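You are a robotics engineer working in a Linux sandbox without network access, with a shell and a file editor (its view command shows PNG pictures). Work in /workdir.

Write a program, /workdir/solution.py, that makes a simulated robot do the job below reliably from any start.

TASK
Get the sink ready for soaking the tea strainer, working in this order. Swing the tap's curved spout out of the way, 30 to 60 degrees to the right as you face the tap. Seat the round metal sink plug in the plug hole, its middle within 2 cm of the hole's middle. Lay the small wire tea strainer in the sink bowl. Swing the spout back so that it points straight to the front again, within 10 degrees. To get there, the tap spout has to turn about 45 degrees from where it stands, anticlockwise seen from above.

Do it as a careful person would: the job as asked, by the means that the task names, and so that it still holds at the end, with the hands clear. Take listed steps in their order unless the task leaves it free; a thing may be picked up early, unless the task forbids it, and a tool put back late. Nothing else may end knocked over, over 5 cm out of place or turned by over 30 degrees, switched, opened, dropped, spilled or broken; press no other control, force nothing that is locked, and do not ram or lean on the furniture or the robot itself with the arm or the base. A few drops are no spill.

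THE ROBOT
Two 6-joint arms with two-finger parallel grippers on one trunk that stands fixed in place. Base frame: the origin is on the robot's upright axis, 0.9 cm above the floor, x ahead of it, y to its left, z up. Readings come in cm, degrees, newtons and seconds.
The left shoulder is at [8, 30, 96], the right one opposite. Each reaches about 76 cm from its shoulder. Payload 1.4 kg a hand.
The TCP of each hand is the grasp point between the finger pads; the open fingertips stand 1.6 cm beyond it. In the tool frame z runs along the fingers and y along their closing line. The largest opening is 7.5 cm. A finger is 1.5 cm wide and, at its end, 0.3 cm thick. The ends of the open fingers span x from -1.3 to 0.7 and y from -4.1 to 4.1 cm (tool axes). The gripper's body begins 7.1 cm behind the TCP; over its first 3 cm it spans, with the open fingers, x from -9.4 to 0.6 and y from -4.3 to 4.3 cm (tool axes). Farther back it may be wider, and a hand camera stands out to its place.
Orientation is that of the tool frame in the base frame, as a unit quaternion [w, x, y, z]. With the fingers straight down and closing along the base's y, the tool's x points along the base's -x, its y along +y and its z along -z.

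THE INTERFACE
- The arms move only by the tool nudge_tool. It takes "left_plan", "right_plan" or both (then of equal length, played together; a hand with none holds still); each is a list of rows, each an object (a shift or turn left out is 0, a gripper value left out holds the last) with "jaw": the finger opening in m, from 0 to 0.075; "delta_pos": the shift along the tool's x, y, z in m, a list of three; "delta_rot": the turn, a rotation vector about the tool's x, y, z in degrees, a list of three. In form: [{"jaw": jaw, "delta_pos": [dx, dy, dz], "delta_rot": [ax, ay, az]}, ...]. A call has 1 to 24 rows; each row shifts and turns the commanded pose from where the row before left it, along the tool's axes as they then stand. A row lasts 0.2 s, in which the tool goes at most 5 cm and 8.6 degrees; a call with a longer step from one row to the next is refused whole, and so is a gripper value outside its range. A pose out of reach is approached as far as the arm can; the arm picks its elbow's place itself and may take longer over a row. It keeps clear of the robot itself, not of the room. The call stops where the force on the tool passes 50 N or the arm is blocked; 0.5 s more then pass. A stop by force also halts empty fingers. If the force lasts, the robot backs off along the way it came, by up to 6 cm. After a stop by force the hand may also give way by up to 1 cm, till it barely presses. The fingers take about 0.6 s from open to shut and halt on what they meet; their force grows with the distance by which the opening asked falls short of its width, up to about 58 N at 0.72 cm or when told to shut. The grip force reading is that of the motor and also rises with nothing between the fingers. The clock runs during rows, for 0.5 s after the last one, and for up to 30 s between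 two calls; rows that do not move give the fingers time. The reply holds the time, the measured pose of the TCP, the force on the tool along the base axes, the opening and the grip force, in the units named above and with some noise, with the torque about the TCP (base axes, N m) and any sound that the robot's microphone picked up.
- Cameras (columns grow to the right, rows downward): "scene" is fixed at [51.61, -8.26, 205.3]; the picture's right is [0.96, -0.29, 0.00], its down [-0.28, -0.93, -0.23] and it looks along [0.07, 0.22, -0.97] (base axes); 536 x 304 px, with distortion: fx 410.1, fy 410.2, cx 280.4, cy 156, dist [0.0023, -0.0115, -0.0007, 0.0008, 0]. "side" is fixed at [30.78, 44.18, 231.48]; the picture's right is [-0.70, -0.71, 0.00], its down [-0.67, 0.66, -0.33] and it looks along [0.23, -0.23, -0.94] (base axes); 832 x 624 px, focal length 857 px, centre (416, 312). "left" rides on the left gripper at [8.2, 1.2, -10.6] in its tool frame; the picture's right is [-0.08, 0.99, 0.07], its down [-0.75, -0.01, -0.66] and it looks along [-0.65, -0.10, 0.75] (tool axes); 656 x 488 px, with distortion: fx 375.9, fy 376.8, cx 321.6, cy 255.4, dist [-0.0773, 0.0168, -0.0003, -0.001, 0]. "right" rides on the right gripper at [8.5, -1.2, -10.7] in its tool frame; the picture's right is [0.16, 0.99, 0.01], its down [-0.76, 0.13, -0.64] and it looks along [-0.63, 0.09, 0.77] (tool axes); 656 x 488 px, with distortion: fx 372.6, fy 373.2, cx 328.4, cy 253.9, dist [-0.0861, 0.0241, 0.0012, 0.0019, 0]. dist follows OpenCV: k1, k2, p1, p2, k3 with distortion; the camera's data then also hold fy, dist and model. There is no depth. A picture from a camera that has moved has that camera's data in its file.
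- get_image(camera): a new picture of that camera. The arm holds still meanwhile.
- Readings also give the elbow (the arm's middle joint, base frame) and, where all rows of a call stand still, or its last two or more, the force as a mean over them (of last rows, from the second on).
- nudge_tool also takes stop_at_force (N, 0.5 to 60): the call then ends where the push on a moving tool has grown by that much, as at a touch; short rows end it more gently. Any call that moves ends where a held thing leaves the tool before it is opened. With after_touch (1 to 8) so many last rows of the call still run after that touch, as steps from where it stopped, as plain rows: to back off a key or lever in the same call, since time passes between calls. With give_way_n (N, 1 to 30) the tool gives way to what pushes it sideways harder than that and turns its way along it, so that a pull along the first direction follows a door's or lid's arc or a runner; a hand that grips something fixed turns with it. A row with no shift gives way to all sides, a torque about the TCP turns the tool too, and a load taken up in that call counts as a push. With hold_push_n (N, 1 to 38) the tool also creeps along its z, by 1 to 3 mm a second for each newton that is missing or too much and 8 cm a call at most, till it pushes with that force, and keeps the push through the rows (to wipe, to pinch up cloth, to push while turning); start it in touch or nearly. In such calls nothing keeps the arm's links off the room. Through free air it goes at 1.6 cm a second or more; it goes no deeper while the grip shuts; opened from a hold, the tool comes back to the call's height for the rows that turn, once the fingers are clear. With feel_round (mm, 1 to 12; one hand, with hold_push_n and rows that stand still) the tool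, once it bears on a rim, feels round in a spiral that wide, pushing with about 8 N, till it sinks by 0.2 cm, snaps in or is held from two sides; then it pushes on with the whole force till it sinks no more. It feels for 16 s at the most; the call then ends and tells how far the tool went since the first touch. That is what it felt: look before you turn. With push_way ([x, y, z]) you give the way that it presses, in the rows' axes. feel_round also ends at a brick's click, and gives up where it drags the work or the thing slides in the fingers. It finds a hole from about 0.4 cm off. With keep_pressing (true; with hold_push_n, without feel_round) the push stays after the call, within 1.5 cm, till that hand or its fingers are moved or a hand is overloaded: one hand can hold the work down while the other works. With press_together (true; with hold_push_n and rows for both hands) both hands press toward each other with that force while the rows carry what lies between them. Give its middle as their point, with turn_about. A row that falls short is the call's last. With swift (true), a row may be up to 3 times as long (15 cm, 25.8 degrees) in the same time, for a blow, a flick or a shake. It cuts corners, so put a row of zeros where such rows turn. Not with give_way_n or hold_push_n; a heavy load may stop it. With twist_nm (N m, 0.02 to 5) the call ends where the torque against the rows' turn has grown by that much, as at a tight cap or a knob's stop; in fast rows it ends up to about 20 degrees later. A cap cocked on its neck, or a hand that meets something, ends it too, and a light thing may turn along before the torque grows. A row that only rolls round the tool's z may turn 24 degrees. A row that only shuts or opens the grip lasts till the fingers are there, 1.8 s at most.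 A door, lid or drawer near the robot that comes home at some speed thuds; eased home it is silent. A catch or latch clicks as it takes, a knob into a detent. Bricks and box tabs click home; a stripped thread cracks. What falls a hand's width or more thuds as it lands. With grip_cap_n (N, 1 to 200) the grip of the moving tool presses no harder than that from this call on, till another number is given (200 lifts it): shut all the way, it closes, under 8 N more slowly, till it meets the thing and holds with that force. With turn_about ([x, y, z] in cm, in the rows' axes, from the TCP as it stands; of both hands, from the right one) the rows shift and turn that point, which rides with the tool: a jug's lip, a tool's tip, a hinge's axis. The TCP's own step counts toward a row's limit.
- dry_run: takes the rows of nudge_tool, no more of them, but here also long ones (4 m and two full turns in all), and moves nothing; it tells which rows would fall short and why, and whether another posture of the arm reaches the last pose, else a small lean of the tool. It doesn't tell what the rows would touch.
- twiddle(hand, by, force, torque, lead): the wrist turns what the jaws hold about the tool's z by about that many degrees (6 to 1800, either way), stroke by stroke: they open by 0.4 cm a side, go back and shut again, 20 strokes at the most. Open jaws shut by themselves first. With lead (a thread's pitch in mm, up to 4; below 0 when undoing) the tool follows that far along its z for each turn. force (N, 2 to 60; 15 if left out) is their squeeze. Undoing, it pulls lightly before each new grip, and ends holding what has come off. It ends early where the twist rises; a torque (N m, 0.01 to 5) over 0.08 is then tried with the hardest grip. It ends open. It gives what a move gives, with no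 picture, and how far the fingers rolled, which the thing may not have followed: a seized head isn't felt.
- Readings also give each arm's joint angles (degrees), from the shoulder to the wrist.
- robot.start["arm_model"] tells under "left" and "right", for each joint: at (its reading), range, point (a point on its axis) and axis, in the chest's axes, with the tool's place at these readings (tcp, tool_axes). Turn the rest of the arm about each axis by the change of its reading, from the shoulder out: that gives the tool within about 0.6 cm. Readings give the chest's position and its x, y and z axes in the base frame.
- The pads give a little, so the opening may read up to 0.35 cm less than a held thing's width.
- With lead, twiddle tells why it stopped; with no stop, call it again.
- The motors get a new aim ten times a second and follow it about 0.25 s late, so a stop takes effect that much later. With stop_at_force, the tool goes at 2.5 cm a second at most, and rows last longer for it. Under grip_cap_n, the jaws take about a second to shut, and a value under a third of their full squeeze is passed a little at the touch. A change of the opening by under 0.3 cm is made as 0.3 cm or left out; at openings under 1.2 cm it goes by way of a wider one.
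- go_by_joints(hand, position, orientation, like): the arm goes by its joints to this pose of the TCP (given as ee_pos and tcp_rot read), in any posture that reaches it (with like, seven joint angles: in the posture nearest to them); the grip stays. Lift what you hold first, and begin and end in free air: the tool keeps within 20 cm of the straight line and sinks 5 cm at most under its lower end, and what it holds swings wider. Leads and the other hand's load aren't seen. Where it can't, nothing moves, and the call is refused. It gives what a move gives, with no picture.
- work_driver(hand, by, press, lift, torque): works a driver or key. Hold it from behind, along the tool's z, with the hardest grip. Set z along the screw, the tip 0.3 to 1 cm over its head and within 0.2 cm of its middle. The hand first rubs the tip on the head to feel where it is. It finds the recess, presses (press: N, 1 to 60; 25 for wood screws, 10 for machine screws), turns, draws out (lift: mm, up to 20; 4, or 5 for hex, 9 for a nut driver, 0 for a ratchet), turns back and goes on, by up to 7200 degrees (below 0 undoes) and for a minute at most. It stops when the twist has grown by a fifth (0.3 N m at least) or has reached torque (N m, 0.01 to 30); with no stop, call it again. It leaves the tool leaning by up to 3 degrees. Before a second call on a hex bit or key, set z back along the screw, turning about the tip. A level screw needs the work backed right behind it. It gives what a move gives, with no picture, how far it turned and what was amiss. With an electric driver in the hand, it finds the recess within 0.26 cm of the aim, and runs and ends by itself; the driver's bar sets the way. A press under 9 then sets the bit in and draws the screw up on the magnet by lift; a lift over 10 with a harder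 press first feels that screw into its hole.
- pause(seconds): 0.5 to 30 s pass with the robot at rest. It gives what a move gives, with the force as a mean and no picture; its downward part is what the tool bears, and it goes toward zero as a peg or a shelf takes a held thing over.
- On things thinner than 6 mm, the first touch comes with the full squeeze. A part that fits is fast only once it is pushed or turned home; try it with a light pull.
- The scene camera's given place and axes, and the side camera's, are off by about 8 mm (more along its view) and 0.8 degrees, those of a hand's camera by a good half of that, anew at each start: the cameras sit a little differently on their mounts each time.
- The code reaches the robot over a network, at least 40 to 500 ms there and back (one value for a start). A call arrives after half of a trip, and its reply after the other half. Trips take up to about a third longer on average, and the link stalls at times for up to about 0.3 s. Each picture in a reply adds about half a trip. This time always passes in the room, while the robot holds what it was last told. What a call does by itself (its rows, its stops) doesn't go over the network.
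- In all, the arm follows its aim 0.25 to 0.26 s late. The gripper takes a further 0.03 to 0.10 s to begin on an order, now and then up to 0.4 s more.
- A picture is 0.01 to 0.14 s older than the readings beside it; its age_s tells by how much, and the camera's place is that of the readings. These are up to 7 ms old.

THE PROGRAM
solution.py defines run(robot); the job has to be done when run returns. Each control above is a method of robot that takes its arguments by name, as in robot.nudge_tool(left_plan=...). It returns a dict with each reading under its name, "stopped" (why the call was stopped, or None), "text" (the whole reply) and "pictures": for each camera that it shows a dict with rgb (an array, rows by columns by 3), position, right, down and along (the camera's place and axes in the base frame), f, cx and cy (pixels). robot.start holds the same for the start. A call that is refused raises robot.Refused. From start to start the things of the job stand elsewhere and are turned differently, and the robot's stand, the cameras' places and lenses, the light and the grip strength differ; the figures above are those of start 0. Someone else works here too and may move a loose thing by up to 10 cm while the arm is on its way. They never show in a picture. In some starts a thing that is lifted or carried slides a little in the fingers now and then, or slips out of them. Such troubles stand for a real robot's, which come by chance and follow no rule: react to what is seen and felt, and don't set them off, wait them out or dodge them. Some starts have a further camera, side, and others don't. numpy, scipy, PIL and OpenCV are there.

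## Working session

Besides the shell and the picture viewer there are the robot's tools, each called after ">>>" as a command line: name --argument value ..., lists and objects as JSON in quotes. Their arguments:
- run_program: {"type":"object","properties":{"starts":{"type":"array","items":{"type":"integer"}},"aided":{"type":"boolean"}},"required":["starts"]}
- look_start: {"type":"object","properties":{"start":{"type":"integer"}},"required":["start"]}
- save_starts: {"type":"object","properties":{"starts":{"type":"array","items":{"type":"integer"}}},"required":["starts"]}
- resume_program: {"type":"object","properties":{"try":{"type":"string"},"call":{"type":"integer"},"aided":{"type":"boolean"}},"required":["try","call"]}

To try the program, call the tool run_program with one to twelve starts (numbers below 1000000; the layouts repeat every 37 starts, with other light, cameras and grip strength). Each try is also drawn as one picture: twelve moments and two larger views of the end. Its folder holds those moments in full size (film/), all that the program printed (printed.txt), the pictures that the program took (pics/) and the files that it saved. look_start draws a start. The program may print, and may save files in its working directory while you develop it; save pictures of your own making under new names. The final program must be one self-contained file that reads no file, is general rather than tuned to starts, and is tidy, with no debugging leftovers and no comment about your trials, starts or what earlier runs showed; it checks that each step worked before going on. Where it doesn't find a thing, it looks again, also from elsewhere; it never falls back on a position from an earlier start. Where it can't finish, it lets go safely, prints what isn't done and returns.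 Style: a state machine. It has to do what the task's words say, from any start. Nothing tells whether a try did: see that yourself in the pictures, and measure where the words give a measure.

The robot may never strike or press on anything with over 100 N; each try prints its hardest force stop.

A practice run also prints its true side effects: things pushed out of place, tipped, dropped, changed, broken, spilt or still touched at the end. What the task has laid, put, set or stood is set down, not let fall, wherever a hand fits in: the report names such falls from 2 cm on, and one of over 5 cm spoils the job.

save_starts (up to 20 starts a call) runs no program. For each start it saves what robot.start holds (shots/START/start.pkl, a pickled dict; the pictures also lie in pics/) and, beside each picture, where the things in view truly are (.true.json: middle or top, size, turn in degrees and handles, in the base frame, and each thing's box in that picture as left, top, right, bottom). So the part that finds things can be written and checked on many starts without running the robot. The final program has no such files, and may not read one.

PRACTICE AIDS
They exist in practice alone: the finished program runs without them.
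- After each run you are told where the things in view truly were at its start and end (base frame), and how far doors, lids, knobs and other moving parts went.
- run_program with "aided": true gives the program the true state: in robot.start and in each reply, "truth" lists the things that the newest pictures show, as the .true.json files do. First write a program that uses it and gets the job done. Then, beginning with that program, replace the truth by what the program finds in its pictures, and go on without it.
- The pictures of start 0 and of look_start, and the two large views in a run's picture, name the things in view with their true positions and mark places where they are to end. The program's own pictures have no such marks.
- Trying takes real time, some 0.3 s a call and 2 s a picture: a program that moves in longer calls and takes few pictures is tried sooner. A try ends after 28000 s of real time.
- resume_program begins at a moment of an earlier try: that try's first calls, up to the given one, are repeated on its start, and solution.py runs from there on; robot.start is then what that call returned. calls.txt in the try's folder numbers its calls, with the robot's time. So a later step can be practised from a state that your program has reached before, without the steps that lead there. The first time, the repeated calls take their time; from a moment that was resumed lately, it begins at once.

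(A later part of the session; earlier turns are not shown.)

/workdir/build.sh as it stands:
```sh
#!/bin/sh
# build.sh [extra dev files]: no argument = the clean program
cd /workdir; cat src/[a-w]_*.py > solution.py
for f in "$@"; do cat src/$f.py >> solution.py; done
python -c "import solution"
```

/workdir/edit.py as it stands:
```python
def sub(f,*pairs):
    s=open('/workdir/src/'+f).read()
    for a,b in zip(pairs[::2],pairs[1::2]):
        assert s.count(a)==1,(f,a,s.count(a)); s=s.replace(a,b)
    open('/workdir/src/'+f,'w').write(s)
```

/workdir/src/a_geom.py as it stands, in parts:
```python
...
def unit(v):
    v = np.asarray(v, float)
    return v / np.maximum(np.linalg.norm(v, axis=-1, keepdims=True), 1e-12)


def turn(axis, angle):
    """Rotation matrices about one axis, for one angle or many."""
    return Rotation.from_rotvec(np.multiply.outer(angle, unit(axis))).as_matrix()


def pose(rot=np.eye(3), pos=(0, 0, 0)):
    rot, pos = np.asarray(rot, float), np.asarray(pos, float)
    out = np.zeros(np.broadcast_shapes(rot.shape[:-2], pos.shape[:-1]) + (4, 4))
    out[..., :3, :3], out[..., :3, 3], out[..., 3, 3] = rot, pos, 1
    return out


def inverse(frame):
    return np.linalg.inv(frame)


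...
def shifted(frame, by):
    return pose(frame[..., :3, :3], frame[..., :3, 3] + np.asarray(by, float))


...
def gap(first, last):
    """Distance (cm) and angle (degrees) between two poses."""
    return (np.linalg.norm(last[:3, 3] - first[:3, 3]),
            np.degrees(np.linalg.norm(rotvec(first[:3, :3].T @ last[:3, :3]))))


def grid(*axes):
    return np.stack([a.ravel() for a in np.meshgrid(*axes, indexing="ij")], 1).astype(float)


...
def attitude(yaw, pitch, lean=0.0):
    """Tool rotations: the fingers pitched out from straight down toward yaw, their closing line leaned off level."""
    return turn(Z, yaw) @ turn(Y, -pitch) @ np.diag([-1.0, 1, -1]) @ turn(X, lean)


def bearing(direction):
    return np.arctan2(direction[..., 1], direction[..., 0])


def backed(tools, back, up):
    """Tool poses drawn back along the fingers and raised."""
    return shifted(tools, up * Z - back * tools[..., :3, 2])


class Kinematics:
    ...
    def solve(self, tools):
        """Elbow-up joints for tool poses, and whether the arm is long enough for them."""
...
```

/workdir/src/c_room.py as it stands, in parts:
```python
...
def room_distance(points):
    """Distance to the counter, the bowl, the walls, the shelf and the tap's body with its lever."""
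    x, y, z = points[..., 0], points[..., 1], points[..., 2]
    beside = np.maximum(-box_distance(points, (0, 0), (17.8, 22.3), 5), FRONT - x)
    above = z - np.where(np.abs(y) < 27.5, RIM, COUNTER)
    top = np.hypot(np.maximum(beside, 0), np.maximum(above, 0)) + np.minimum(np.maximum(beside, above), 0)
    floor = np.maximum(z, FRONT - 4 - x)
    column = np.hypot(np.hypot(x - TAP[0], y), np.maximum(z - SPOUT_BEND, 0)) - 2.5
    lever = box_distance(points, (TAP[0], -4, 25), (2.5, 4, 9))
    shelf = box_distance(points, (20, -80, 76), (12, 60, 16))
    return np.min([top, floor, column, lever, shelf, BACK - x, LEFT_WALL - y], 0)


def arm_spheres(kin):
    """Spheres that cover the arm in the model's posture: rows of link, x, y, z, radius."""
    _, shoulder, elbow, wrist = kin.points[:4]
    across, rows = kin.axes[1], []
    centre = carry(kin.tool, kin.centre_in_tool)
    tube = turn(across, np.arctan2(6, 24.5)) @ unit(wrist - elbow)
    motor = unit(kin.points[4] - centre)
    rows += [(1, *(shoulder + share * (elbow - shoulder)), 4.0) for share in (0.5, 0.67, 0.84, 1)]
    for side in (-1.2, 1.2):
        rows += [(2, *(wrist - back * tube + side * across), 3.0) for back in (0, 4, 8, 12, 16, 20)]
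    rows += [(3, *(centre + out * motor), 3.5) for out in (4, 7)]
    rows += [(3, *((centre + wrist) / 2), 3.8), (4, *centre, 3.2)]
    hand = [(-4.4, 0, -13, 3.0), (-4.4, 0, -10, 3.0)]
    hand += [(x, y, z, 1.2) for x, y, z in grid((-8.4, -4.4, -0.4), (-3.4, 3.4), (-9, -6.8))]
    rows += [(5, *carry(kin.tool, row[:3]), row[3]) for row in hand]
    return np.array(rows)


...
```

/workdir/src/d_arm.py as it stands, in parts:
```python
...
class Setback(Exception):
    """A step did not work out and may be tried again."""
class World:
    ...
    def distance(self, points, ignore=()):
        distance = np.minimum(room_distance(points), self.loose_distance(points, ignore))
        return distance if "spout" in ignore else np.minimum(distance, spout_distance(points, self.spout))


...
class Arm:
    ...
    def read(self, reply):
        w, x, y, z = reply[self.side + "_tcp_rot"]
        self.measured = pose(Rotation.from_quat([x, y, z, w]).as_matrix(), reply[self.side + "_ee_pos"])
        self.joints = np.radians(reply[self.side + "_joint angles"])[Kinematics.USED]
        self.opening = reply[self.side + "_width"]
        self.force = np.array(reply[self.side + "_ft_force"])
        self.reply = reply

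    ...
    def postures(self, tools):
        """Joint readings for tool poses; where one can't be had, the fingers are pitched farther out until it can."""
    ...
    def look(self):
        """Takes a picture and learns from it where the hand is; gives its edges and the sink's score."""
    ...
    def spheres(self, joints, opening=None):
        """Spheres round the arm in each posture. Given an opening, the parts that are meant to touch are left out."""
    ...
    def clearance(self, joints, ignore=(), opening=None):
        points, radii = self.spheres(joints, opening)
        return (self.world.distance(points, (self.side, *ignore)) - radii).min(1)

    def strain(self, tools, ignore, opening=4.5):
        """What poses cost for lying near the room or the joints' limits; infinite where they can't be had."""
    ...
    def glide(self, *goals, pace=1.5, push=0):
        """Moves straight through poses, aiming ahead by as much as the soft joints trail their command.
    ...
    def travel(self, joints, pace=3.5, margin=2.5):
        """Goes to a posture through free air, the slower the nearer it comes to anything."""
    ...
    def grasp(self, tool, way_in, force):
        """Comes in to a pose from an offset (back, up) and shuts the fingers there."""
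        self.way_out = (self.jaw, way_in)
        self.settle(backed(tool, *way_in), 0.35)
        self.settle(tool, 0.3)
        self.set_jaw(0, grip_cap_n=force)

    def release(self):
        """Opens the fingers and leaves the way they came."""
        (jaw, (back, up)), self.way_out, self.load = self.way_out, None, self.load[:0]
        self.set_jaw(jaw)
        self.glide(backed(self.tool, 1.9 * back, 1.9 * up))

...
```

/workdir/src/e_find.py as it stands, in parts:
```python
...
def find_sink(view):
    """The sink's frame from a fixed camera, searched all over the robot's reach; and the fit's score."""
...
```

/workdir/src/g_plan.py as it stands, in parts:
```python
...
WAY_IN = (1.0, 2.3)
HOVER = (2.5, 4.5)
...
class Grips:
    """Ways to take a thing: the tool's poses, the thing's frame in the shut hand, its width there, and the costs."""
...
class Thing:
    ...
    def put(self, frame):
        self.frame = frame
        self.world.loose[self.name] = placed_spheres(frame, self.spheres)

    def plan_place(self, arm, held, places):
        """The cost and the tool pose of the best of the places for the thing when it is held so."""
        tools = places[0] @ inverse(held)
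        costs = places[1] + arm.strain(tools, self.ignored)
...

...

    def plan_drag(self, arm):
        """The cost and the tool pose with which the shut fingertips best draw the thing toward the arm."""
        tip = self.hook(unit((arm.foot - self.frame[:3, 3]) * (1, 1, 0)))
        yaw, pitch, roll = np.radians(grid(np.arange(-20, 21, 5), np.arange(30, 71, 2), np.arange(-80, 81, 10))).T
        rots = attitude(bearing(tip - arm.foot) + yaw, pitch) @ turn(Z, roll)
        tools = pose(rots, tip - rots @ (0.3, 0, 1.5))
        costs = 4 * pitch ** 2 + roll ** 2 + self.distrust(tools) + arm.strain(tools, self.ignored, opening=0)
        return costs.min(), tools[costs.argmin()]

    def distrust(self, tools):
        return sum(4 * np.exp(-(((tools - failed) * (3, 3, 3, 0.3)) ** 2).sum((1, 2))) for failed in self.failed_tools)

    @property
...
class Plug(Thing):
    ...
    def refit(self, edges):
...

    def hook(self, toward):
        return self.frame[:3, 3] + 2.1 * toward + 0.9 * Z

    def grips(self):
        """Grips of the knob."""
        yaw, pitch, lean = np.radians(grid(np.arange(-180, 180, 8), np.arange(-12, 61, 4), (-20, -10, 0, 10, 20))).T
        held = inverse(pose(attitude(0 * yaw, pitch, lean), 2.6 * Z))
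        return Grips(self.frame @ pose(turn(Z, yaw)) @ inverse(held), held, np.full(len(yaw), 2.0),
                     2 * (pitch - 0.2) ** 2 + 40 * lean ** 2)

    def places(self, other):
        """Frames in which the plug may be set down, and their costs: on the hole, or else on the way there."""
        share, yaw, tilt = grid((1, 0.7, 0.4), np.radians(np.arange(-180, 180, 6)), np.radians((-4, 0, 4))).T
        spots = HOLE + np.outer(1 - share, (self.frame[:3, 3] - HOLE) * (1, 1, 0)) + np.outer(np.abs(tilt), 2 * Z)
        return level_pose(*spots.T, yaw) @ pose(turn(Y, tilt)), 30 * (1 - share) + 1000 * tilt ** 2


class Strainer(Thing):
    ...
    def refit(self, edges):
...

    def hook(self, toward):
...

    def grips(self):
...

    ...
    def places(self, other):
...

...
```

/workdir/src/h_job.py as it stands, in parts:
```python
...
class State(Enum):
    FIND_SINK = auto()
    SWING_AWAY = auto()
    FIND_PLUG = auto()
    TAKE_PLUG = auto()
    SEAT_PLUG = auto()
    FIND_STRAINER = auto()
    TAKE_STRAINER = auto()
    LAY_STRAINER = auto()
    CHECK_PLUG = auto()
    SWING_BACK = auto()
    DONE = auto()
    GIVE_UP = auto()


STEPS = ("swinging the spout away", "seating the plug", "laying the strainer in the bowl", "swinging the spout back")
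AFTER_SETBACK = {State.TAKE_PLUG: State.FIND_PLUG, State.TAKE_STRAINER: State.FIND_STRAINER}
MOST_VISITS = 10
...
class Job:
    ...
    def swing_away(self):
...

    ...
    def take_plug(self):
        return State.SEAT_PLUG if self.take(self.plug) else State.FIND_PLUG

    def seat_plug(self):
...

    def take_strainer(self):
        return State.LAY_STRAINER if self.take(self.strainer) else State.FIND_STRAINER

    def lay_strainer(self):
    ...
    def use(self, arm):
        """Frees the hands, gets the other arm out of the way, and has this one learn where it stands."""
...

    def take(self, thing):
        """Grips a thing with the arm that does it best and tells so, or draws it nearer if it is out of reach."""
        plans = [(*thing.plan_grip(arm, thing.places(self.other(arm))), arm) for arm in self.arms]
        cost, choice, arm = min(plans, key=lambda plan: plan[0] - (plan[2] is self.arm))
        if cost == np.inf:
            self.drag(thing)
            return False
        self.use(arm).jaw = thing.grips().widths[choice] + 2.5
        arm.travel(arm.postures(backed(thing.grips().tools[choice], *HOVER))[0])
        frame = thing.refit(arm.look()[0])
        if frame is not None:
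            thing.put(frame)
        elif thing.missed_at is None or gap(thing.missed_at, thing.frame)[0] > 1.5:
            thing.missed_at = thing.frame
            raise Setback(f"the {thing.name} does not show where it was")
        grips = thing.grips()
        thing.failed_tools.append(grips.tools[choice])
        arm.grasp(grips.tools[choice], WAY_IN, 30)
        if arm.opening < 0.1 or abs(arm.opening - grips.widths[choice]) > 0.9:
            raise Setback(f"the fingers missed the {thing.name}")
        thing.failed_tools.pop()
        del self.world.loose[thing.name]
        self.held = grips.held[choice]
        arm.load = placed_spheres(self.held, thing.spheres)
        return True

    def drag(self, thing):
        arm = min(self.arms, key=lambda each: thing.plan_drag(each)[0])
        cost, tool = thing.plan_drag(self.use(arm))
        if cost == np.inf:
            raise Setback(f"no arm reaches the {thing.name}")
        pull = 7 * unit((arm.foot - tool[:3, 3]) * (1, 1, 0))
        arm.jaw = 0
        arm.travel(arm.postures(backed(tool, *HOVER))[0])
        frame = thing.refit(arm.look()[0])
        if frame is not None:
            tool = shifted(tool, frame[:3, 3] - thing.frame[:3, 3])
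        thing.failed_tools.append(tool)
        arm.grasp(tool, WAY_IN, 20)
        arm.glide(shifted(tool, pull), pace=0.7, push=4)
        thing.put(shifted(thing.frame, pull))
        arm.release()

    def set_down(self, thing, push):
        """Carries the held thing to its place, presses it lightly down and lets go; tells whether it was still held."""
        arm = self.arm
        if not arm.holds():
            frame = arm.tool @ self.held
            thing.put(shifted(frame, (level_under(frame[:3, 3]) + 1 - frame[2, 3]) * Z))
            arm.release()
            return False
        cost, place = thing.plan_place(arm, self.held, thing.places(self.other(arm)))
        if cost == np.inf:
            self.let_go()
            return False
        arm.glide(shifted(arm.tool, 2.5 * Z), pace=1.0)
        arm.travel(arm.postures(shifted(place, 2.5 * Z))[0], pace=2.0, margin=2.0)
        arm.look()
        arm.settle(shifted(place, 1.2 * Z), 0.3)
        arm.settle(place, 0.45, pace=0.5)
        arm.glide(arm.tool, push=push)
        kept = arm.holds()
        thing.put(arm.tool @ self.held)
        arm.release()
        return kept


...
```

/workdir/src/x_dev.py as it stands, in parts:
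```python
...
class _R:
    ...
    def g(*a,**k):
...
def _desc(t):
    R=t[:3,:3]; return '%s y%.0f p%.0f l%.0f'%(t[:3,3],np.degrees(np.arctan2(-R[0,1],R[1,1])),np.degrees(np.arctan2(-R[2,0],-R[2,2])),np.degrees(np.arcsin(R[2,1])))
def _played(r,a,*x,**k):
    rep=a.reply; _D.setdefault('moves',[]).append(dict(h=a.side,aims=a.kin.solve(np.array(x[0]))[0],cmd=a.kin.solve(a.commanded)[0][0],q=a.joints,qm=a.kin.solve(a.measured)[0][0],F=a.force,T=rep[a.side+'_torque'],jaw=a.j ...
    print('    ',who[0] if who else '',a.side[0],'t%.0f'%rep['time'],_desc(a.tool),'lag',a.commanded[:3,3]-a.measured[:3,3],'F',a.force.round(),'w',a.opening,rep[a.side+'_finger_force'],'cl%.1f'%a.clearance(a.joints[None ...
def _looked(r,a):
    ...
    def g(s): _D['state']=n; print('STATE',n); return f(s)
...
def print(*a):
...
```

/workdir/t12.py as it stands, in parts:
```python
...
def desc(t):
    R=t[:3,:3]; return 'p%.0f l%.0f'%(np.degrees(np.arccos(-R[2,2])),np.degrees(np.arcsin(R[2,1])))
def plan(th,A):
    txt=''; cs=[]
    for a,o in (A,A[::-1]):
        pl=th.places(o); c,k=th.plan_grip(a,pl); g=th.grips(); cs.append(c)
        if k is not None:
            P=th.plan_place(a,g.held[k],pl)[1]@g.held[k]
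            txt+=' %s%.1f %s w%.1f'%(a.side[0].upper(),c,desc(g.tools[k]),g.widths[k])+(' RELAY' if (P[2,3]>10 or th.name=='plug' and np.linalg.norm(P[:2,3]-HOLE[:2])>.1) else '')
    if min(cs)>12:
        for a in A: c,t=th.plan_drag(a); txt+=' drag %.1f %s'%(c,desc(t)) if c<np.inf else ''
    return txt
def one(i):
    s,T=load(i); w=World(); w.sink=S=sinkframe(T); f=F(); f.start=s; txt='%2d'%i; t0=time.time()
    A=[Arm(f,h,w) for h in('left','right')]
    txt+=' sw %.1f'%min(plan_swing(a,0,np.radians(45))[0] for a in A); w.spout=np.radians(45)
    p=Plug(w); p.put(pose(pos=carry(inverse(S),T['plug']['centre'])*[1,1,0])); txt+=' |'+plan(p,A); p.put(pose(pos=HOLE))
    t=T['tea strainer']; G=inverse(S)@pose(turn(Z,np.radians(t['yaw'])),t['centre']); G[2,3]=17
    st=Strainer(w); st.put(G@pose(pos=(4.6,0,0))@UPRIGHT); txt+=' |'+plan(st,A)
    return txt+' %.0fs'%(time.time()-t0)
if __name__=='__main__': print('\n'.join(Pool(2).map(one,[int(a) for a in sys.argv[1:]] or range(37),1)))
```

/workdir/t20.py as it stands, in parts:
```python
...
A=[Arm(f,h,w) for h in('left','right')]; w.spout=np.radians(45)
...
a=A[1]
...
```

```bash
cd /workdir && export OMP_NUM_THREADS=1 OPENBLAS_NUM_THREADS=1 && python - <<'E'
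from edit import sub
sub('c_room.py','(17.8, 22.3), 5)','(17.3, 21.8), 4.5)')
sub('g_plan.py','''    def plan_drag(self, arm):
        """The cost and the tool pose with which the shut fingertips best draw the thing toward the arm."""
        tip = self.hook(unit((arm.foot - self.frame[:3, 3]) * (1, 1, 0)))
        yaw, pitch, roll = np.radians(grid(np.arange(-20, 21, 5), np.arange(30, 71, 2), np.arange(-80, 81, 10))).T
        rots = attitude(bearing(tip - arm.foot) + yaw, pitch) @ turn(Z, roll)
        tools = pose(rots, tip - rots @ (0.3, 0, 1.5))
        costs = 4 * pitch ** 2 + roll ** 2 + self.distrust(tools) + arm.strain(tools, self.ignored, opening=0)
        return costs.min(), tools[costs.argmin()]

''','',
'''    def hook(self, toward):
        return self.frame[:3, 3] + 2.1 * toward + 0.9 * Z

''','',
'''    def hook(self, toward):
        return self.frame[:3, 3] + 0.5 * toward - 1.8 * Z
''','''    def plan_drag(self, arm):
        """The cost and the first and last tool pose with which the shut fingertips best draw the cup toward the arm."""
        toward = unit((arm.foot - self.frame[:3, 3]) * (1, 1, 0))
        yaw, pitch, roll = np.radians(grid(np.arange(-20, 21, 5), np.arange(30, 71, 2), np.arange(-80, 81, 10))).T
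        rots = attitude(bearing(-toward) + yaw, pitch) @ turn(Z, roll)
        first = pose(rots, self.frame[:3, 3] + 0.5 * toward - 1.8 * Z - rots @ (0.3, 0, 1.5))
        last = shifted(first, 7 * toward)
        costs = 4 * pitch ** 2 + roll ** 2 + self.distrust(first)
        for tools in (first, last, backed(first, HOVER[0], WAY_IN[1])):
            costs += arm.strain(tools, self.ignored, opening=0)
        return costs.min(), first[costs.argmin()], last[costs.argmin()]
''',
'''        """Grips of the knob."""
        yaw, pitch, lean = np.radians(grid(np.arange(-180, 180, 8), np.arange(-12, 61, 4), (-20, -10, 0, 10, 20))).T
        held = inverse(pose(attitude(0 * yaw, pitch, lean), 2.6 * Z))
        return Grips(self.frame @ pose(turn(Z, yaw)) @ inverse(held), held, np.full(len(yaw), 2.0),
                     2 * (pitch - 0.2) ** 2 + 40 * lean ** 2)
''','''        """Grips of the knob; those that reach farthest lean the hand and take it with the very fingertips."""
        options = np.r_[grid(np.arange(-180, 180, 8), np.arange(-12, 61, 4), np.arange(-20, 21, 10), [0]),
                        grid(np.arange(-120, 121, 6), np.arange(42, 61, 2), np.arange(-36, 37, 9), (0.6, 1.1))]
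        (yaw, pitch, lean), short = np.radians(options[:, :3].T), options[:, 3]
        knob = np.outer(np.where(short > 0, 2.35, 2.6), Z)
        held = inverse(backed(pose(attitude(0 * yaw, pitch, lean), knob), short[:, None], 0))
        return Grips(self.frame @ pose(turn(Z, yaw)) @ inverse(held), held, np.full(len(yaw), 2.0),
                     2 * (pitch - 0.2) ** 2 + 30 * lean ** 2 + 6 * short ** 2)
''')
sub('h_job.py','''    TAKE_STRAINER = auto()
''','''    DRAG_STRAINER = auto()
    TAKE_STRAINER = auto()
''','''AFTER_SETBACK = {State.TAKE_PLUG: State.FIND_PLUG, State.TAKE_STRAINER: State.FIND_STRAINER}''',
'''AFTER_SETBACK = {State.TAKE_PLUG: State.FIND_PLUG, State.DRAG_STRAINER: State.FIND_STRAINER,
                 State.TAKE_STRAINER: State.FIND_STRAINER}''',
'''        return State.SEAT_PLUG if self.take(self.plug) else State.FIND_PLUG
''','''        if not self.take(self.plug):
            raise Setback("no arm reaches the plug")
        return State.SEAT_PLUG
''',
'''    def take_strainer(self):
        return State.LAY_STRAINER if self.take(self.strainer) else State.FIND_STRAINER
''','''    def drag_strainer(self):
        strainer = self.strainer
        arm = self.use(min(self.arms, key=lambda each: strainer.plan_drag(each)[0]))
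        cost, *tools = strainer.plan_drag(arm)
        if cost == np.inf:
            raise Setback("no arm reaches the strainer")
        arm.jaw, planned_at = 0, strainer.frame[:3, 3]
        self.hover(strainer, tools[0])
        first, last = shifted(np.array(tools), strainer.frame[:3, 3] - planned_at)
        strainer.failed_tools.append(first)
        arm.grasp(first, WAY_IN, 20)
        arm.glide(last, pace=0.7, push=4)
        strainer.put(shifted(strainer.frame, (last - first)[:3, 3]))
        arm.release()
        return State.FIND_STRAINER

    def take_strainer(self):
        return State.LAY_STRAINER if self.take(self.strainer) else State.DRAG_STRAINER
''',
'''    def take(self, thing):
        """Grips a thing with the arm that does it best and tells so, or draws it nearer if it is out of reach."""
''','''    def hover(self, thing, tool):
        """Stops short of a tool pose and looks once more where the thing lies."""
        self.arm.travel(self.arm.postures(backed(tool, *HOVER))[0])
        frame = thing.refit(self.arm.look()[0])
        if frame is not None:
            thing.put(frame)
        elif thing.missed_at is None or gap(thing.missed_at, thing.frame)[0] > 1.5:
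            thing.missed_at = thing.frame
            raise Setback(f"the {thing.name} does not show where it was")

    def take(self, thing):
        """Grips a thing with the arm that does it best; tells whether any arm reaches it."""
''','''            self.drag(thing)
''','',
'''        arm.travel(arm.postures(backed(thing.grips().tools[choice], *HOVER))[0])
        frame = thing.refit(arm.look()[0])
        if frame is not None:
            thing.put(frame)
        elif thing.missed_at is None or gap(thing.missed_at, thing.frame)[0] > 1.5:
            thing.missed_at = thing.frame
            raise Setback(f"the {thing.name} does not show where it was")
''','''        self.hover(thing, thing.grips().tools[choice])
''')
s=open('src/h_job.py').read(); a=s.index('    def drag(self'); b=s.index('    def set_down'); open('src/h_job.py','w').write(s[:a]+s[b:])
s=open('t12.py').read()
s=s.replace("if min(cs)>12:","if min(cs)>12 and th.name!='plug':").replace("c,t=th.plan_drag(a)","c,t,_=th.plan_drag(a)")
s=s.replace("txt+=' %s%.1f %s w%.1f'%(a.side[0].upper(),c,desc(g.tools[k]),g.widths[k])","txt+=' %s%.1f %s%s'%(a.side[0].upper(),c,desc(g.tools[k]),' rim' if g.widths[k]<1 else '')+cl(a,th,g.tools[k])+cl(a,th,P@inverse(g.held[k]),'P')")
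s=s.replace("def plan(th,A):","""def cl(a,th,t,n='G'):
    pts,r=a.spheres(a.solve(t[None])[0],4.5); D=(a.world.distance(pts,th.ignored)-r)[0]
    return ' %s[%d:%.1f]'%(n,D.argmin(),D.min()) if D.min()<1.3 else ''
def plan(th,A):""").replace("return txt+' %.0fs'%(time.time()-t0)","return txt")
open('t12.py','w').write(s)
E
time python t12.py
```

```text
 0 sw 0.5 | L2.2 p48 l0 | R9.6 p40 l0 RELAY
 1 sw 0.9 | L4.5 p30 l9 G[41:1.3] R42.6 p57 l16 G[34:0.2] P[34:0.2] RELAY | R4.2 p45 l0
 2 sw 1.0 | L4.1 p49 l7 | R11.9 p45 l0 RELAY
 3 sw 0.0 | | R0.7 p25 l0
 4 sw 0.9 | L2.2 p48 l0 | L6.6 p55 l0 rim R15.5 p55 l0 rim RELAY
 5 sw 0.0 | L0.0 p20 l0 | L1.0 p25 l0
 6 sw 1.6 | L0.6 p44 l0 | R7.6 p50 l0 rim
 7 sw 0.2 | L0.2 p28 l0 | L3.5 p45 l0 rim
 8 sw 1.4 | L0.4 p36 l0 | L6.7 p45 l0 R5.5 p45 l0 rim
 9 sw 0.5 | L8.3 p52 l0 G[34:1.2] P[34:1.2] | R10.8 p45 l0 RELAY
10 sw 0.7 | L1.8 p48 l0 | R3.0 p40 l0
11 sw 0.8 | L0.2 p28 l0 | R4.8 p45 l0
12 sw 0.4 | L0.4 p36 l0 | L4.5 p45 l0 rim R13.3 p50 l0 rim RELAY
13 sw 1.1 | L0.3 p32 l0 | R7.1 p50 l0 rim
14 sw 2.3 | L0.6 p40 l0 | L3.3 p45 l0 rim R6.6 p45 l0 P[18:1.1]
15 sw 1.2 | L2.8 p41 l8 | R9.6 p35 l0 RELAY
16 sw 0.8 | L0.4 p36 l0 | R9.9 p40 l0 RELAY
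17 sw 0.5 | L4.6 p49 l7 G[25:1.2] | R4.6 p50 l0 rim
18 sw 1.4 | L1.4 p41 l-8 | R7.8 p50 l0 rim
19 sw 0.0 | L0.1 p24 l0 | drag 4.0 p54 l31
20 sw 0.0 | L0.3 p32 l0 | L1.8 p45 l0
21 sw 1.1 | L0.5 p40 l0 R44.2 p53 l-26 P[11:0.9] RELAY | L10.7 p55 l0 rim G[34:1.0] R1.7 p40 l0
22 sw 0.5 | L0.4 p36 l0 | L10.3 p55 l0 rim G[34:1.2] R10.3 p45 l0 RELAY
23 sw 0.0 | L0.2 p28 l0 | L7.7 p50 l0 G[34:0.7]
24 sw 0.0 | R1.6 p45 l7 | R1.3 p35 l0
25 sw 0.3 | L0.5 p40 l0 | R13.9 p50 l0 rim RELAY drag 3.1 p48 l-15
26 sw 0.7 | L2.5 p48 l0 | L4.4 p55 l0 R3.7 p40 l0
27 sw 0.7 | L0.7 p44 l0 | L4.6 p45 l0 rim R13.2 p50 l0 rim RELAY
28 sw 1.2 | L7.2 p53 l6 G[34:1.2] P[34:1.2] | R8.6 p45 l0 P[18:0.9]
29 sw 1.1 | L0.3 p32 l0 | R2.9 p45 l0
30 sw 1.7 | L0.5 p40 l0 | R11.9 p45 l0 rim RELAY
31 sw 1.4 | L0.4 p36 l0 | R3.4 p45 l0
32 sw 1.0 | L0.4 p36 l0 | R4.3 p40 l0
33 sw 0.4 | L0.3 p28 l0 | L8.0 p50 l0 G[34:0.5] R9.9 p45 l0 RELAY
34 sw 1.0 | L3.6 p45 l-7 | L10.4 p55 l0 rim G[34:0.7] R1.8 p35 l0
35 sw 0.0 | L6.8 p44 l15 G[41:1.2] | L3.4 p45 l0 rim R14.5 p50 l0 rim RELAY
36 sw 0.7 | L0.6 p40 l0 | R11.6 p55 l0 rim P[18:1.0]
real	0m17.895s
user	0m33.598s
sys	0m1.190s
```

```bash
cd /workdir && cat > src/x5.py <<'E'


def _exp(robot):
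    j=Job(robot); j.find_sink(); j.swing_away(); j.swing_away(); a=j.use(j.arms[1])
    for bear,dist,roll in ((46,75,-60),(46,70,60),(30,72,-60)):
        b=np.radians(bear); p=a.foot+dist*np.array([np.cos(b),np.sin(b),0]); p[2]=14
        t=pose(attitude(b,np.radians(68))@turn(Z,np.radians(roll)),p)
        while a.clearance(a.postures(t))[0]>2.0: t=shifted(t,-.3*Z)
        while a.clearance(a.postures(t))[0]<1.5 and t[2,3]<18: t=shifted(t,.3*Z)
        a.jaw=3; a.travel(a.postures(t)[0]); a.look()
        for k in range(14):
            t=shifted(t,-.5*Z); a.glide(t)
            pts,r=a.spheres(a.joints[None],3); D=(a.world.distance(pts,('right',))-r)[0]
            lag=a.commanded[2,3]-a.measured[2,3]; L='leant' in a.reply['text']
            print('P',bear,dist,D.argmin(),'%.2f'%D.min(),pts[0,D.argmin()],'el %.1f'%D[3],'lag %.1f'%lag,'LEANT'*L)
            if L or lag<-2.2: break
        a.glide(shifted(t,6*Z))
_run=_exp
E
./build.sh x_dev x5
```

```text
Traceback (most recent call last):
  File "<string>", line 1, in <module>
    import solution
  File "/workdir/solution.py", line 1587, in <module>
    _wrap(Thing,'plan_drag',lambda r,t,a:r and print('   drag',a.side,'%.1f'%r[0],_desc(r[1])))
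    ~~~~~^^^^^^^^^^^^^^^^^^^^^^^^^^^^^^^^^^^^^^^^^^^^^^^^^^^^^^^^^^^^^^^^^^^^^^^^^^^^^^^^^^^^^^
  File "/workdir/solution.py", line 1552, in _wrap
    f=owner[name] if isinstance(owner,dict) else getattr(owner,name)
                                                 ~~~~~~~^^^^^^^^^^^^
AttributeError: type object 'Thing' has no attribute 'plan_drag'. Did you mean: 'plan_grip'?
```

>>> run_program --starts '[40]' --aided true

```text
start 40: the program crashed; ended at 0 s after 0 calls; force stops 0; side effects: none; picture: runs/016_start40/film.png
truly, at the start (base frame, cm): tap spout middle [75.1, -56.3, 117.6], turned to 0.0 degrees (shut 0.0, open 60.0); plug middle [79.6, -33.9, 74.7], turned 170.0 degrees; kitchen sink plug hole top [66.7, -46.6, 73.4], turned -139.0 degrees; tea strainer middle [32.2, -72.9, 92.7], turned -98.0 degrees; sink bowl inside top [64.8, -44.4, 73.4], turned -139.0 degrees; sponge middle [16.8, -68.8, 92.0]; dish brush middle [10.2, -81.0, 92.4], turned -55.0 degrees; washing-up liquid bottle middle [35.2, -88.0, 100.3], turned 172.0 degrees; bottle cap middle [35.2, -88.0, 109.7], turned 172.0 degrees
truly, at the end (base frame, cm): tap spout middle [75.1, -56.3, 117.6], turned to 0.0 degrees (shut 0.0, open 60.0); plug middle [79.6, -33.9, 74.7], turned 170.0 degrees; kitchen sink plug hole top [66.7, -46.6, 73.4], turned -139.0 degrees; tea strainer middle [32.2, -72.9, 92.7], turned -98.0 degrees; sink bowl inside top [64.8, -44.4, 73.4], turned -139.0 degrees; sponge middle [16.8, -68.8, 92.0]; dish brush middle [10.2, -81.0, 92.4], turned -55.0 degrees; washing-up liquid bottle middle [35.2, -88.0, 100.3], turned 172.0 degrees; bottle cap middle [35.2, -88.0, 109.7], turned 172.0 degrees
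truly, parts that move: tap spout turns from 0 (shut) to 60 (open) degrees: 0 at the start, 0 to 0 on the way, 0 at the end
Traceback (most recent call last):
  File "solution.py", line 1587, in <module>
    _wrap(Thing,'plan_drag',lambda r,t,a:r and print('   drag',a.side,'%.1f'%r[0],_desc(r[1])))
    ~~~~~^^^^^^^^^^^^^^^^^^^^^^^^^^^^^^^^^^^^^^^^^^^^^^^^^^^^^^^^^^^^^^^^^^^^^^^^^^^^^^^^^^^^^^
  File "solution.py", line 1552, in _wrap
    f=owner[name] if isinstance(owner,dict) else getattr(owner,name)
                                                 ~~~~~~~^^^^^^^^^^^^
AttributeError: type object 'Thing' has no attribute 'plan_drag'. Did you mean: 'plan_grip'?
```

```bash
cd /workdir && sed -i "s/_wrap(Thing,'plan_drag'/_wrap(Strainer,'plan_drag'/; s/if not l.startswith(('left','right','time','chest'))/if not l.startswith(('left','right','time','chest','hardest'))/" src/x_dev.py && ./build.sh x_dev x5 && echo ok
```

```text
ok
```

>>> run_program --starts '[40]' --aided true

```text
start 40: the program ran to its end; ended at 132 s after 64 calls; force stops 0; side effects: none; picture: runs/017_start40/film.png
truly, at the start (base frame, cm): tap spout middle [75.1, -56.3, 117.6], turned to 0.0 degrees (shut 0.0, open 60.0); plug middle [79.6, -33.9, 74.7], turned 170.0 degrees; kitchen sink plug hole top [66.7, -46.6, 73.4], turned -139.0 degrees; tea strainer middle [32.2, -72.9, 92.7], turned -98.0 degrees; sink bowl inside top [64.8, -44.4, 73.4], turned -139.0 degrees; sponge middle [16.8, -68.8, 92.0]; dish brush middle [10.2, -81.0, 92.4], turned -55.0 degrees; washing-up liquid bottle middle [35.2, -88.0, 100.3], turned 172.0 degrees; bottle cap middle [35.2, -88.0, 109.7], turned 172.0 degrees
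truly, at the end (base frame, cm): tap spout middle [72.4, -61.5, 117.6], turned to 44.5 degrees (shut 0.0, open 60.0); plug middle [79.6, -33.9, 74.7], turned 170.0 degrees; kitchen sink plug hole top [66.7, -46.6, 73.4], turned -139.0 degrees; tea strainer middle [32.2, -72.9, 92.7], turned -98.0 degrees; sink bowl inside top [64.8, -44.4, 73.4], turned -139.0 degrees; tap lever middle [75.7, -66.0, 97.6], turned to 0.0 degrees (shut 0.0, open 40.0)
truly, parts that move: tap spout turns from 0 (shut) to 60 (open) degrees: 0 at the start, -0.4 to 44.5 on the way, 44.5 at the end; tap lever turns from 0 (shut) to 40 (open) degrees: 0 at the start, 0 to 0 on the way, 0 at the end
P 46 75 39 1.80 [-3.2 19.6 18.7] el 5.8 lag -0.2 
P 46 75 39 1.58 [-3.2 19.6 18.1] el 5.9 lag 1.1 
P 46 75 39 1.53 [-3.2 19.6 18.1] el 6.0 lag 1.0 
P 46 75 39 1.61 [-3.1 19.6 18.3] el 5.9 lag -0.5 
P 46 75 25 1.37 [-8.4 20.3 19.4] el 5.3 lag -0.9 
P 46 75 25 0.78 [-8.4 20.2 18.5] el 4.2 lag 0.2 
P 46 75 39 1.17 [-3.2 19.8 17.2] el 3.7 lag -0.4 
P 46 75 25 0.76 [-8.4 20.4 18.7] el 4.5 lag 1.3 
P 46 75 25 0.22 [-8.4 20.4 17.6] el 3.3 lag -0.6 
P 46 75 25 0.38 [-8.6 20.2 15.7] el 3.4 lag 1.0 
P 46 75 25 0.13 [-8.5 20.5 17.7] el 3.9 lag 0.9 
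P 46 75 25 0.17 [-8.4 20.4 16.6] el 3.4 lag -1.2 
P 46 75 25 0.35 [-8.5 20.2 14.3] el 2.6 lag 0.4 
P 46 75 25 0.22 [-8.5 20.4 15.2] el 2.6 lag 0.8 
P 46 70 34 -0.71 [-16.2  11.   16.9] el 14.9 lag 1.8 
P 46 70 34 -0.51 [-16.   11.1  17. ] el 14.9 lag -0.1 
P 46 70 34 -0.65 [-16.2  11.   15.8] el 14.5 lag -1.2 
P 46 70 34 -0.72 [-16.2  11.   15.2] el 14.3 lag -0.8 
P 46 70 34 -0.70 [-16.2  11.   14.9] el 14.2 lag -0.9 
P 46 70 34 -0.63 [-16.1  10.9  14.3] el 13.9 lag -0.9 
P 46 70 34 -0.73 [-16.2  10.9  13.8] el 13.8 lag -1.0 
P 46 70 34 -0.80 [-16.3  10.8  13.2] el 13.5 lag -0.4 
P 46 70 34 -0.63 [-16.1  11.1  12.9] el 13.3 lag -0.7 
P 46 70 34 -0.57 [-16.1  10.9  12.3] el 13.0 lag -0.7 
P 46 70 34 -0.61 [-16.1  10.9  11.8] el 12.8 lag -0.6 
P 46 70 34 -0.55 [-16.1  11.1  11.3] el 12.5 lag -0.8 
P 46 70 34 -0.74 [-16.2  11.1  10.9] el 12.4 lag -1.0 
P 46 70 34 -0.82 [-16.3  10.9  10.1] el 12.1 lag -0.9 
P 30 72 12 1.49 [-13.7 -10.   20. ] el 5.0 lag -0.9 
P 30 72 12 1.17 [-13.7 -10.   19.5] el 4.7 lag -0.8 
P 30 72 12 0.99 [-13.7 -10.   19. ] el 4.3 lag -0.2 
P 30 72 12 0.86 [-13.7  -9.9  18.6] el 3.7 lag -0.5 
P 30 72 34 0.83 [  6.1 -13.7   2.6] el 3.7 lag -1.3 
P 30 72 34 0.58 [  6.2 -13.5   2.4] el 3.2 lag -1.3 
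P 30 72 13 0.26 [-16.1 -11.6  20.3] el 2.8 lag -2.5
```

```bash
cd /workdir && cat > src/x5.py <<'E'


def _probe(a,k):
    o=grid(np.arange(24,47,3),np.arange(64,80,1),np.arange(3,16,1),np.arange(50,86,5),(-90,90))
    b=np.radians(o[:,0]); p=a.foot+o[:,1:2]*np.c_[np.cos(b),np.sin(b),0*b]; p[:,2]=o[:,2]
    t=pose(attitude(b,np.radians(o[:,3]))@turn(Z,np.radians(o[:,4])),p)
    q,room=a.solve(t); ok=(room>.15)&(a.solve(shifted(t,5*Z))[1]>.15); t,q=t[ok],q[ok]
    pts,r=a.spheres(q,3); D=a.world.distance(pts,('right',))-r
    s=np.where(np.abs(D[:,k]+1.3)<.3,np.delete(D,[5,6,7,8,9,11,12,13,14,15],1).min(1),-9)
    return t[s.argmax()],s.max()
def _exp(robot):
    j=Job(robot); j.find_sink(); j.swing_away(); j.swing_away(); a=j.use(j.arms[1])
    for sph in (11,12,13):
        t,c=_probe(a,sph); print('other',c)
        if c<0: continue
        while a.clearance(a.postures(t),opening=3)[0]<1.0 and t[2,3]<22: t=shifted(t,.3*Z)
        a.jaw=3; a.travel(a.postures(t)[0]); a.look()
        for k in range(14):
            t=shifted(t,-.6*Z); a.glide(t)
            pts,r=a.spheres(a.joints[None],3); D=(a.world.distance(pts,('right',))-r)[0]
            lag=a.commanded[2,3]-a.measured[2,3]; L='leant' in a.reply['text']
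            print('P',D.argmin(),'%.2f'%D.min(),pts[0,D.argmin()],'el %.1f'%D[3],'lag %.1f'%lag,'LEANT'*L)
            if L or lag<-2.4: break
        a.glide(shifted(t,6*Z))
_run=_exp
E
./build.sh x_dev x5 && cat > /tmp/q.py <<'E'
exec(open('/workdir/t20.py').read().split('print(')[0]); exec(open('/workdir/src/x5.py').read())
for k in (11,12,13): t,c=_probe(A[1],k); print(t[:3,3],c)
E
PYTHONPATH=. python /tmp/q.py
```

```text
Traceback (most recent call last):
  File "/tmp/q.py", line 1, in <module>
    exec(open('/workdir/t20.py').read().split('print(')[0]); exec(open('/workdir/src/x5.py').read())
    ~~~~^^^^^^^^^^^^^^^^^^^^^^^^^^^^^^^^^^^^^^^^^^^^^^^^^^^
  File "<string>", line 1, in <module>
  File "/workdir/dev.py", line 2, in <module>
    exec(''.join(open(f).read() for f in sorted(glob.glob('/workdir/src/[a-w]_*.py'))))
    ~~~~^^^^^^^^^^^^^^^^^^^^^^^^^^^^^^^^^^^^^^^^^^^^^^^^^^^^^^^^^^^^^^^^^^^^^^^^^^^^^^^
  File "<string>", line 6, in <module>
ModuleNotFoundError: No module named 'cv2'
```

```bash
cd /workdir && cp /tmp/q.py q.py && python q.py
```

```text
[ 8.05 11.65  5.  ] 1.0693614490300298
[ 4.79 13.92  7.  ] 3.186104275124702
[12.03  0.58  7.  ] 2.999790820844832
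```

>>> run_program --starts '[40]' --aided true

```text
start 40: the program ran to its end; ended at 123 s after 57 calls; force stops 0; side effects: none; picture: runs/018_start40/film.png
truly, at the start (base frame, cm): tap spout middle [75.1, -56.3, 117.6], turned to 0.0 degrees (shut 0.0, open 60.0); plug middle [79.6, -33.9, 74.7], turned 170.0 degrees; kitchen sink plug hole top [66.7, -46.6, 73.4], turned -139.0 degrees; tea strainer middle [32.2, -72.9, 92.7], turned -98.0 degrees; sink bowl inside top [64.8, -44.4, 73.4], turned -139.0 degrees; sponge middle [16.8, -68.8, 92.0]; dish brush middle [10.2, -81.0, 92.4], turned -55.0 degrees; washing-up liquid bottle middle [35.2, -88.0, 100.3], turned 172.0 degrees; bottle cap middle [35.2, -88.0, 109.7], turned 172.0 degrees
truly, at the end (base frame, cm): tap spout middle [72.4, -61.5, 117.6], turned to 44.1 degrees (shut 0.0, open 60.0); plug middle [79.6, -33.9, 74.7], turned 170.0 degrees; kitchen sink plug hole top [66.7, -46.6, 73.4], turned -139.0 degrees; tea strainer middle [32.2, -72.9, 92.7], turned -98.0 degrees; sink bowl inside top [64.8, -44.4, 73.4], turned -139.0 degrees; tap lever middle [75.7, -66.0, 97.6], turned to 0.0 degrees (shut 0.0, open 40.0)
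truly, parts that move: tap spout turns from 0 (shut) to 60 (open) degrees: 0 at the start, -0.2 to 44.1 on the way, 44.1 at the end; tap lever turns from 0 (shut) to 40 (open) degrees: 0 at the start, 0 to 0 on the way, 0 at the end
other 1.10517907509767
P 11 0.69 [-15.6  -1.5  20.6] el 5.4 lag -0.6 
P 11 0.31 [-15.5  -1.4  20.1] el 4.6 lag -0.5 
P 11 -0.03 [-15.5  -1.5  19.6] el 4.5 lag -1.2 
P 11 -0.70 [-15.5  -1.5  18.7] el 3.9 lag -0.2 
P 11 -0.88 [-15.5  -1.4  18.4] el 3.5 lag -0.4 
P 11 -1.02 [-15.4  -1.5  17.8] el 3.0 lag -0.7 
P 11 -1.08 [-15.4  -1.4  17.5] el 2.5 lag -1.1 
P 11 -1.08 [-15.4  -1.4  17.5] el 2.6 lag -2.5 LEANT
other 3.3458621393818966
P 12 0.73 [-15.6  -7.9  20.6] el 5.8 lag -0.1 
P 12 0.67 [-15.5  -7.8  20.5] el 5.6 lag -0.2 
P 12 -0.02 [-15.5  -7.6  19.7] el 4.8 lag -0.1 
P 12 -0.36 [-15.5  -7.6  19.2] el 4.5 lag -0.1 
P 12 -0.83 [-15.5  -7.7  18.5] el 4.0 lag -0.2 
P 12 -1.11 [-15.5  -7.6  17.9] el 3.4 lag -0.1 
P 12 -1.22 [-15.5  -7.6  17.3] el 2.9 lag -0.2 
P 12 -1.12 [-15.4  -7.7  16.8] el 2.3 lag -0.2 
P 13 -1.26 [-17.8  -9.4  19. ] el 1.9 lag -0.5 LEANT
other 3.062639844316325
P 12 0.78 [-14.5 -12.7  19.8] el 8.1 lag 1.3 
P 12 0.31 [-14.6 -12.7  19.2] el 7.7 lag -0.6 
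P 12 0.07 [-14.6 -12.7  18.7] el 7.3 lag -0.4 
P 12 -0.08 [-14.5 -12.6  18.2] el 6.7 lag -0.3 
P 12 -0.12 [-14.4 -12.5  17.4] el 6.0 lag -0.1 
P 12 -0.07 [-14.4 -12.6  17.2] el 5.8 lag -0.3 
P 13 -0.57 [-16.3 -13.7  19.5] el 5.0 lag -0.1 
P 13 -1.00 [-16.3 -13.7  19. ] el 4.6 lag -0.3 
P 13 -1.54 [-16.3 -13.7  18.4] el 4.1 lag -0.0 
P 13 -1.72 [-16.2 -13.7  18. ] el 3.5 lag -0.2 
P 13 -1.93 [-16.2 -13.6  17.4] el 3.0 lag -0.3 
P 13 -1.86 [-16.2 -13.6  17. ] el 2.6 lag -0.9 LEANT
```

```bash
cd /workdir && export OMP_NUM_THREADS=1 OPENBLAS_NUM_THREADS=1 && python - <<'E'
from edit import sub
sub('c_room.py','''        rows += [(2, *(wrist - back * tube + side * across), 3.0) for back in (0, 4, 8, 12, 16, 20)]
''','''        rows += [(2, *(wrist - back * tube + side * across), 2.2 if back else 3.0) for back in np.arange(0, 21, 2.5)]
''')
E
python t12.py 3 1 21 23 33 9 28 14 36
```

```text
 3 sw 0.0 | | R0.7 p25 l0
 1 sw 0.9 | L4.5 p30 l9 G[47:1.3] R42.6 p57 l16 G[40:0.2] P[40:0.2] RELAY | R4.2 p45 l0
21 sw 1.1 | L0.5 p40 l0 R43.8 p53 l-26 P[40:0.9] RELAY | L10.7 p55 l0 rim G[40:1.0] R1.7 p40 l0
23 sw 0.0 | L0.2 p28 l0 | L7.7 p50 l0 G[40:0.7]
33 sw 0.4 | L0.3 p28 l0 | L8.0 p50 l0 G[40:0.5] R9.9 p45 l0 RELAY
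 9 sw 0.5 | L8.3 p52 l0 G[40:1.2] P[40:1.2] | R10.8 p45 l0 RELAY
28 sw 1.2 | L7.2 p53 l6 G[40:1.2] P[40:1.2] | R8.6 p45 l0 P[24:0.9]
14 sw 2.3 | L0.6 p40 l0 | L3.3 p45 l0 rim R6.6 p45 l0 P[24:1.1]
36 sw 0.7 | L0.6 p40 l0 | R11.6 p55 l0 rim P[24:1.0]
```

```bash
cd /workdir && export OMP_NUM_THREADS=1 OPENBLAS_NUM_THREADS=1 && cat > q.py <<'E'
exec(open('/workdir/t20.py').read().split('print(')[0])
a=A[1]; p=Plug(w); p.put(pose(pos=P)); g=p.grips()
c1=a.strain(g.tools,p.ignored); c2=a.strain(backed(g.tools,HOVER[0],WAY_IN[1]),p.ignored)
print(np.isfinite(c1).sum(),np.isfinite(c1+c2).sum())
q,room=a.solve(g.tools); ok=np.where(room>.04)[0]; pts,r=a.spheres(q[ok],4.5); D=w.distance(pts,p.ignored)-r
for k in np.argsort(-D.min(1))[:12]:
    t=g.tools[ok[k]]; R=t[:3,:3]
    print(D[k].argmin(),'%.2f'%D[k].min(),t[:3,3],'y%.0f p%.0f l%.0f'%(np.degrees(np.arctan2(-R[0,1],R[1,1])),np.degrees(np.arctan2(-R[2,0],-R[2,2])),np.degrees(np.arcsin(R[2,1]))),np.degrees(q[ok[k]]).round(),c1[ok[k]],c2[ok[k]],p.plan_place(a,g.held[ok[k]],p.places(A[0]))[0])
E
python q.py
```

```text
0 0
40 -0.85 [ 1.07 17.39  2.85] y53 p61 l-19 [ -1.  93.  19.   5.  95. -19.] inf 4.72780921033718 10.566829695731126
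40 -0.86 [ 1.15 17.32  2.85] y59 p61 l-19 [ -2.  90.  25.   1.  88. -22.] inf 3.095138735879834 10.566829695731126
40 -0.86 [ 1.23 17.26  2.85] y65 p61 l-19 [ -4.  90.  26.   2.  82. -26.] inf 1.2227502278086169 10.566829695731126
40 -0.86 [ 1.31 17.2   2.85] y71 p61 l-19 [ -5.  93.  20.   5.  75. -29.] inf 0.02374623083270482 10.566829695731126
40 -1.37 [ 1.07 17.37  2.82] y52 p63 l-18 [ -1.  89.  28.  -2.  94. -18.] inf inf inf
40 -1.37 [ 1.15 17.3   2.82] y58 p63 l-18 [ -2.  88.  31.  -4.  87. -21.] inf 5.273529772689352 inf
40 -1.37 [ 1.23 17.24  2.82] y64 p63 l-18 [ -4.  88.  31.  -3.  81. -25.] inf 2.402991963156682 inf
40 -1.37 [ 1.32 17.18  2.82] y70 p63 l-18 [ -5.  90.  27.  -0.  74. -28.] inf 0.4910422038299845 inf
40 -1.42 [ 1.06 17.4   2.84] y48 p63 l-13 [ -1.  93.  20.   4.  96. -12.] inf 4.368184178914256 inf
40 -1.42 [ 1.13 17.33  2.84] y54 p63 l-13 [ -2.  90.  25.   1.  89. -15.] inf 3.0367910433719967 inf
40 -1.42 [ 1.21 17.27  2.84] y60 p63 l-13 [ -4.  90.  25.   1.  83. -18.] inf 1.1459112979155333 inf
40 -1.42 [ 1.29 17.21  2.84] y66 p63 l-13 [ -5.  94.  18.   6.  76. -22.] inf 0.4968565783167576 inf
```

```bash
cd /workdir && export OMP_NUM_THREADS=1 OPENBLAS_NUM_THREADS=1 && python - <<'E'
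s=open('src/g_plan.py').read(); a=s.index('        """Grips of the knob;'); b=s.index('    def places(self, other):\n        """Frames in which the plug')
s=s[:a]+'''        """Grips of the knob; those that reach farthest roll the hand and take it with the very fingertips."""
        pitch, lean = np.radians(grid(np.arange(-12, 61, 4), np.arange(-20, 21, 10))).T
        full = pose(attitude(0, pitch, lean), 2.6 * Z)
        pitch, roll, short = grid(np.radians(np.arange(50, 67, 2)), np.radians(np.arange(-40, 41, 10)), (0.5, 1.0)).T
        tipped = backed(pose(attitude(0, pitch) @ turn(Z, roll), 2.35 * Z), short[:, None], 0)
        ways = np.r_[full, tipped]
        costs = 2 * (np.arccos(-ways[:, 2, 2]) - 0.2) ** 2 + 50 * ways[:, 2, 1] ** 2 + np.r_[0 * lean, 8 * short ** 2]
        turns = pose(turn(Z, np.radians(np.arange(-180, 180, 8))))
        ways, costs = np.repeat(ways, len(turns), 0), np.repeat(costs, len(turns))
        return Grips(self.frame @ np.resize(turns, ways.shape) @ ways, inverse(ways), np.full(len(ways), 2.0), costs)

'''+s[b:]
open('src/g_plan.py','w').write(s)
E
python q.py | head -6; python t12.py 3 1 2 9 17 28 35 34 24 | cut -d'|' -f1,2
```

```text
1 1
40 0.54 [ 1.46 17.22  2.79] y88 p58 l-35 [ -6.  90.  28.   1.  68. -51.] 5.5066104828053355 0.1093656245841589 4.688148629774849
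15 0.19 [ 1.35 17.29  2.82] y82 p55 l-35 [ -4.  89.  27.   2.  77. -47.] inf 1.2900844092293438 2.7250775390845745
40 0.02 [ 1.45 17.21  2.76] y87 p60 l-36 [ -6.  88.  33.  -5.  67. -51.] inf 0.8736718024611864 7.174772179273546
15 -0.00 [ 1.25 17.36  2.82] y67 p58 l-26 [ -2.  92.  21.   5.  85. -33.] inf 2.131189469120489 6.928689183081579
16 -0.21 [ 1.62 17.63  2.55] y87 p60 l-36 [ -6.  92.  27.  -2.  68. -51.] inf 0.7119437304738218 7.941912491451431
 3 sw 0.0 | R36.6 p64 l-35 G[40:0.5] P[40:0.5] 
 1 sw 0.9 | L3.1 p16 l10 
 2 sw 1.0 | L3.9 p49 l7 
 9 sw 0.5 | L8.3 p53 l6 G[40:1.0] P[40:1.0] 
17 sw 0.5 | L4.3 p49 l7 G[31:1.2] 
28 sw 1.2 | L6.9 p53 l6 G[40:1.2] P[40:1.2] 
35 sw 0.0 | L7.2 p41 l16 G[47:1.2] 
34 sw 1.0 | L3.5 p45 l-7 
24 sw 0.0 | R2.8 p48 l0 
```

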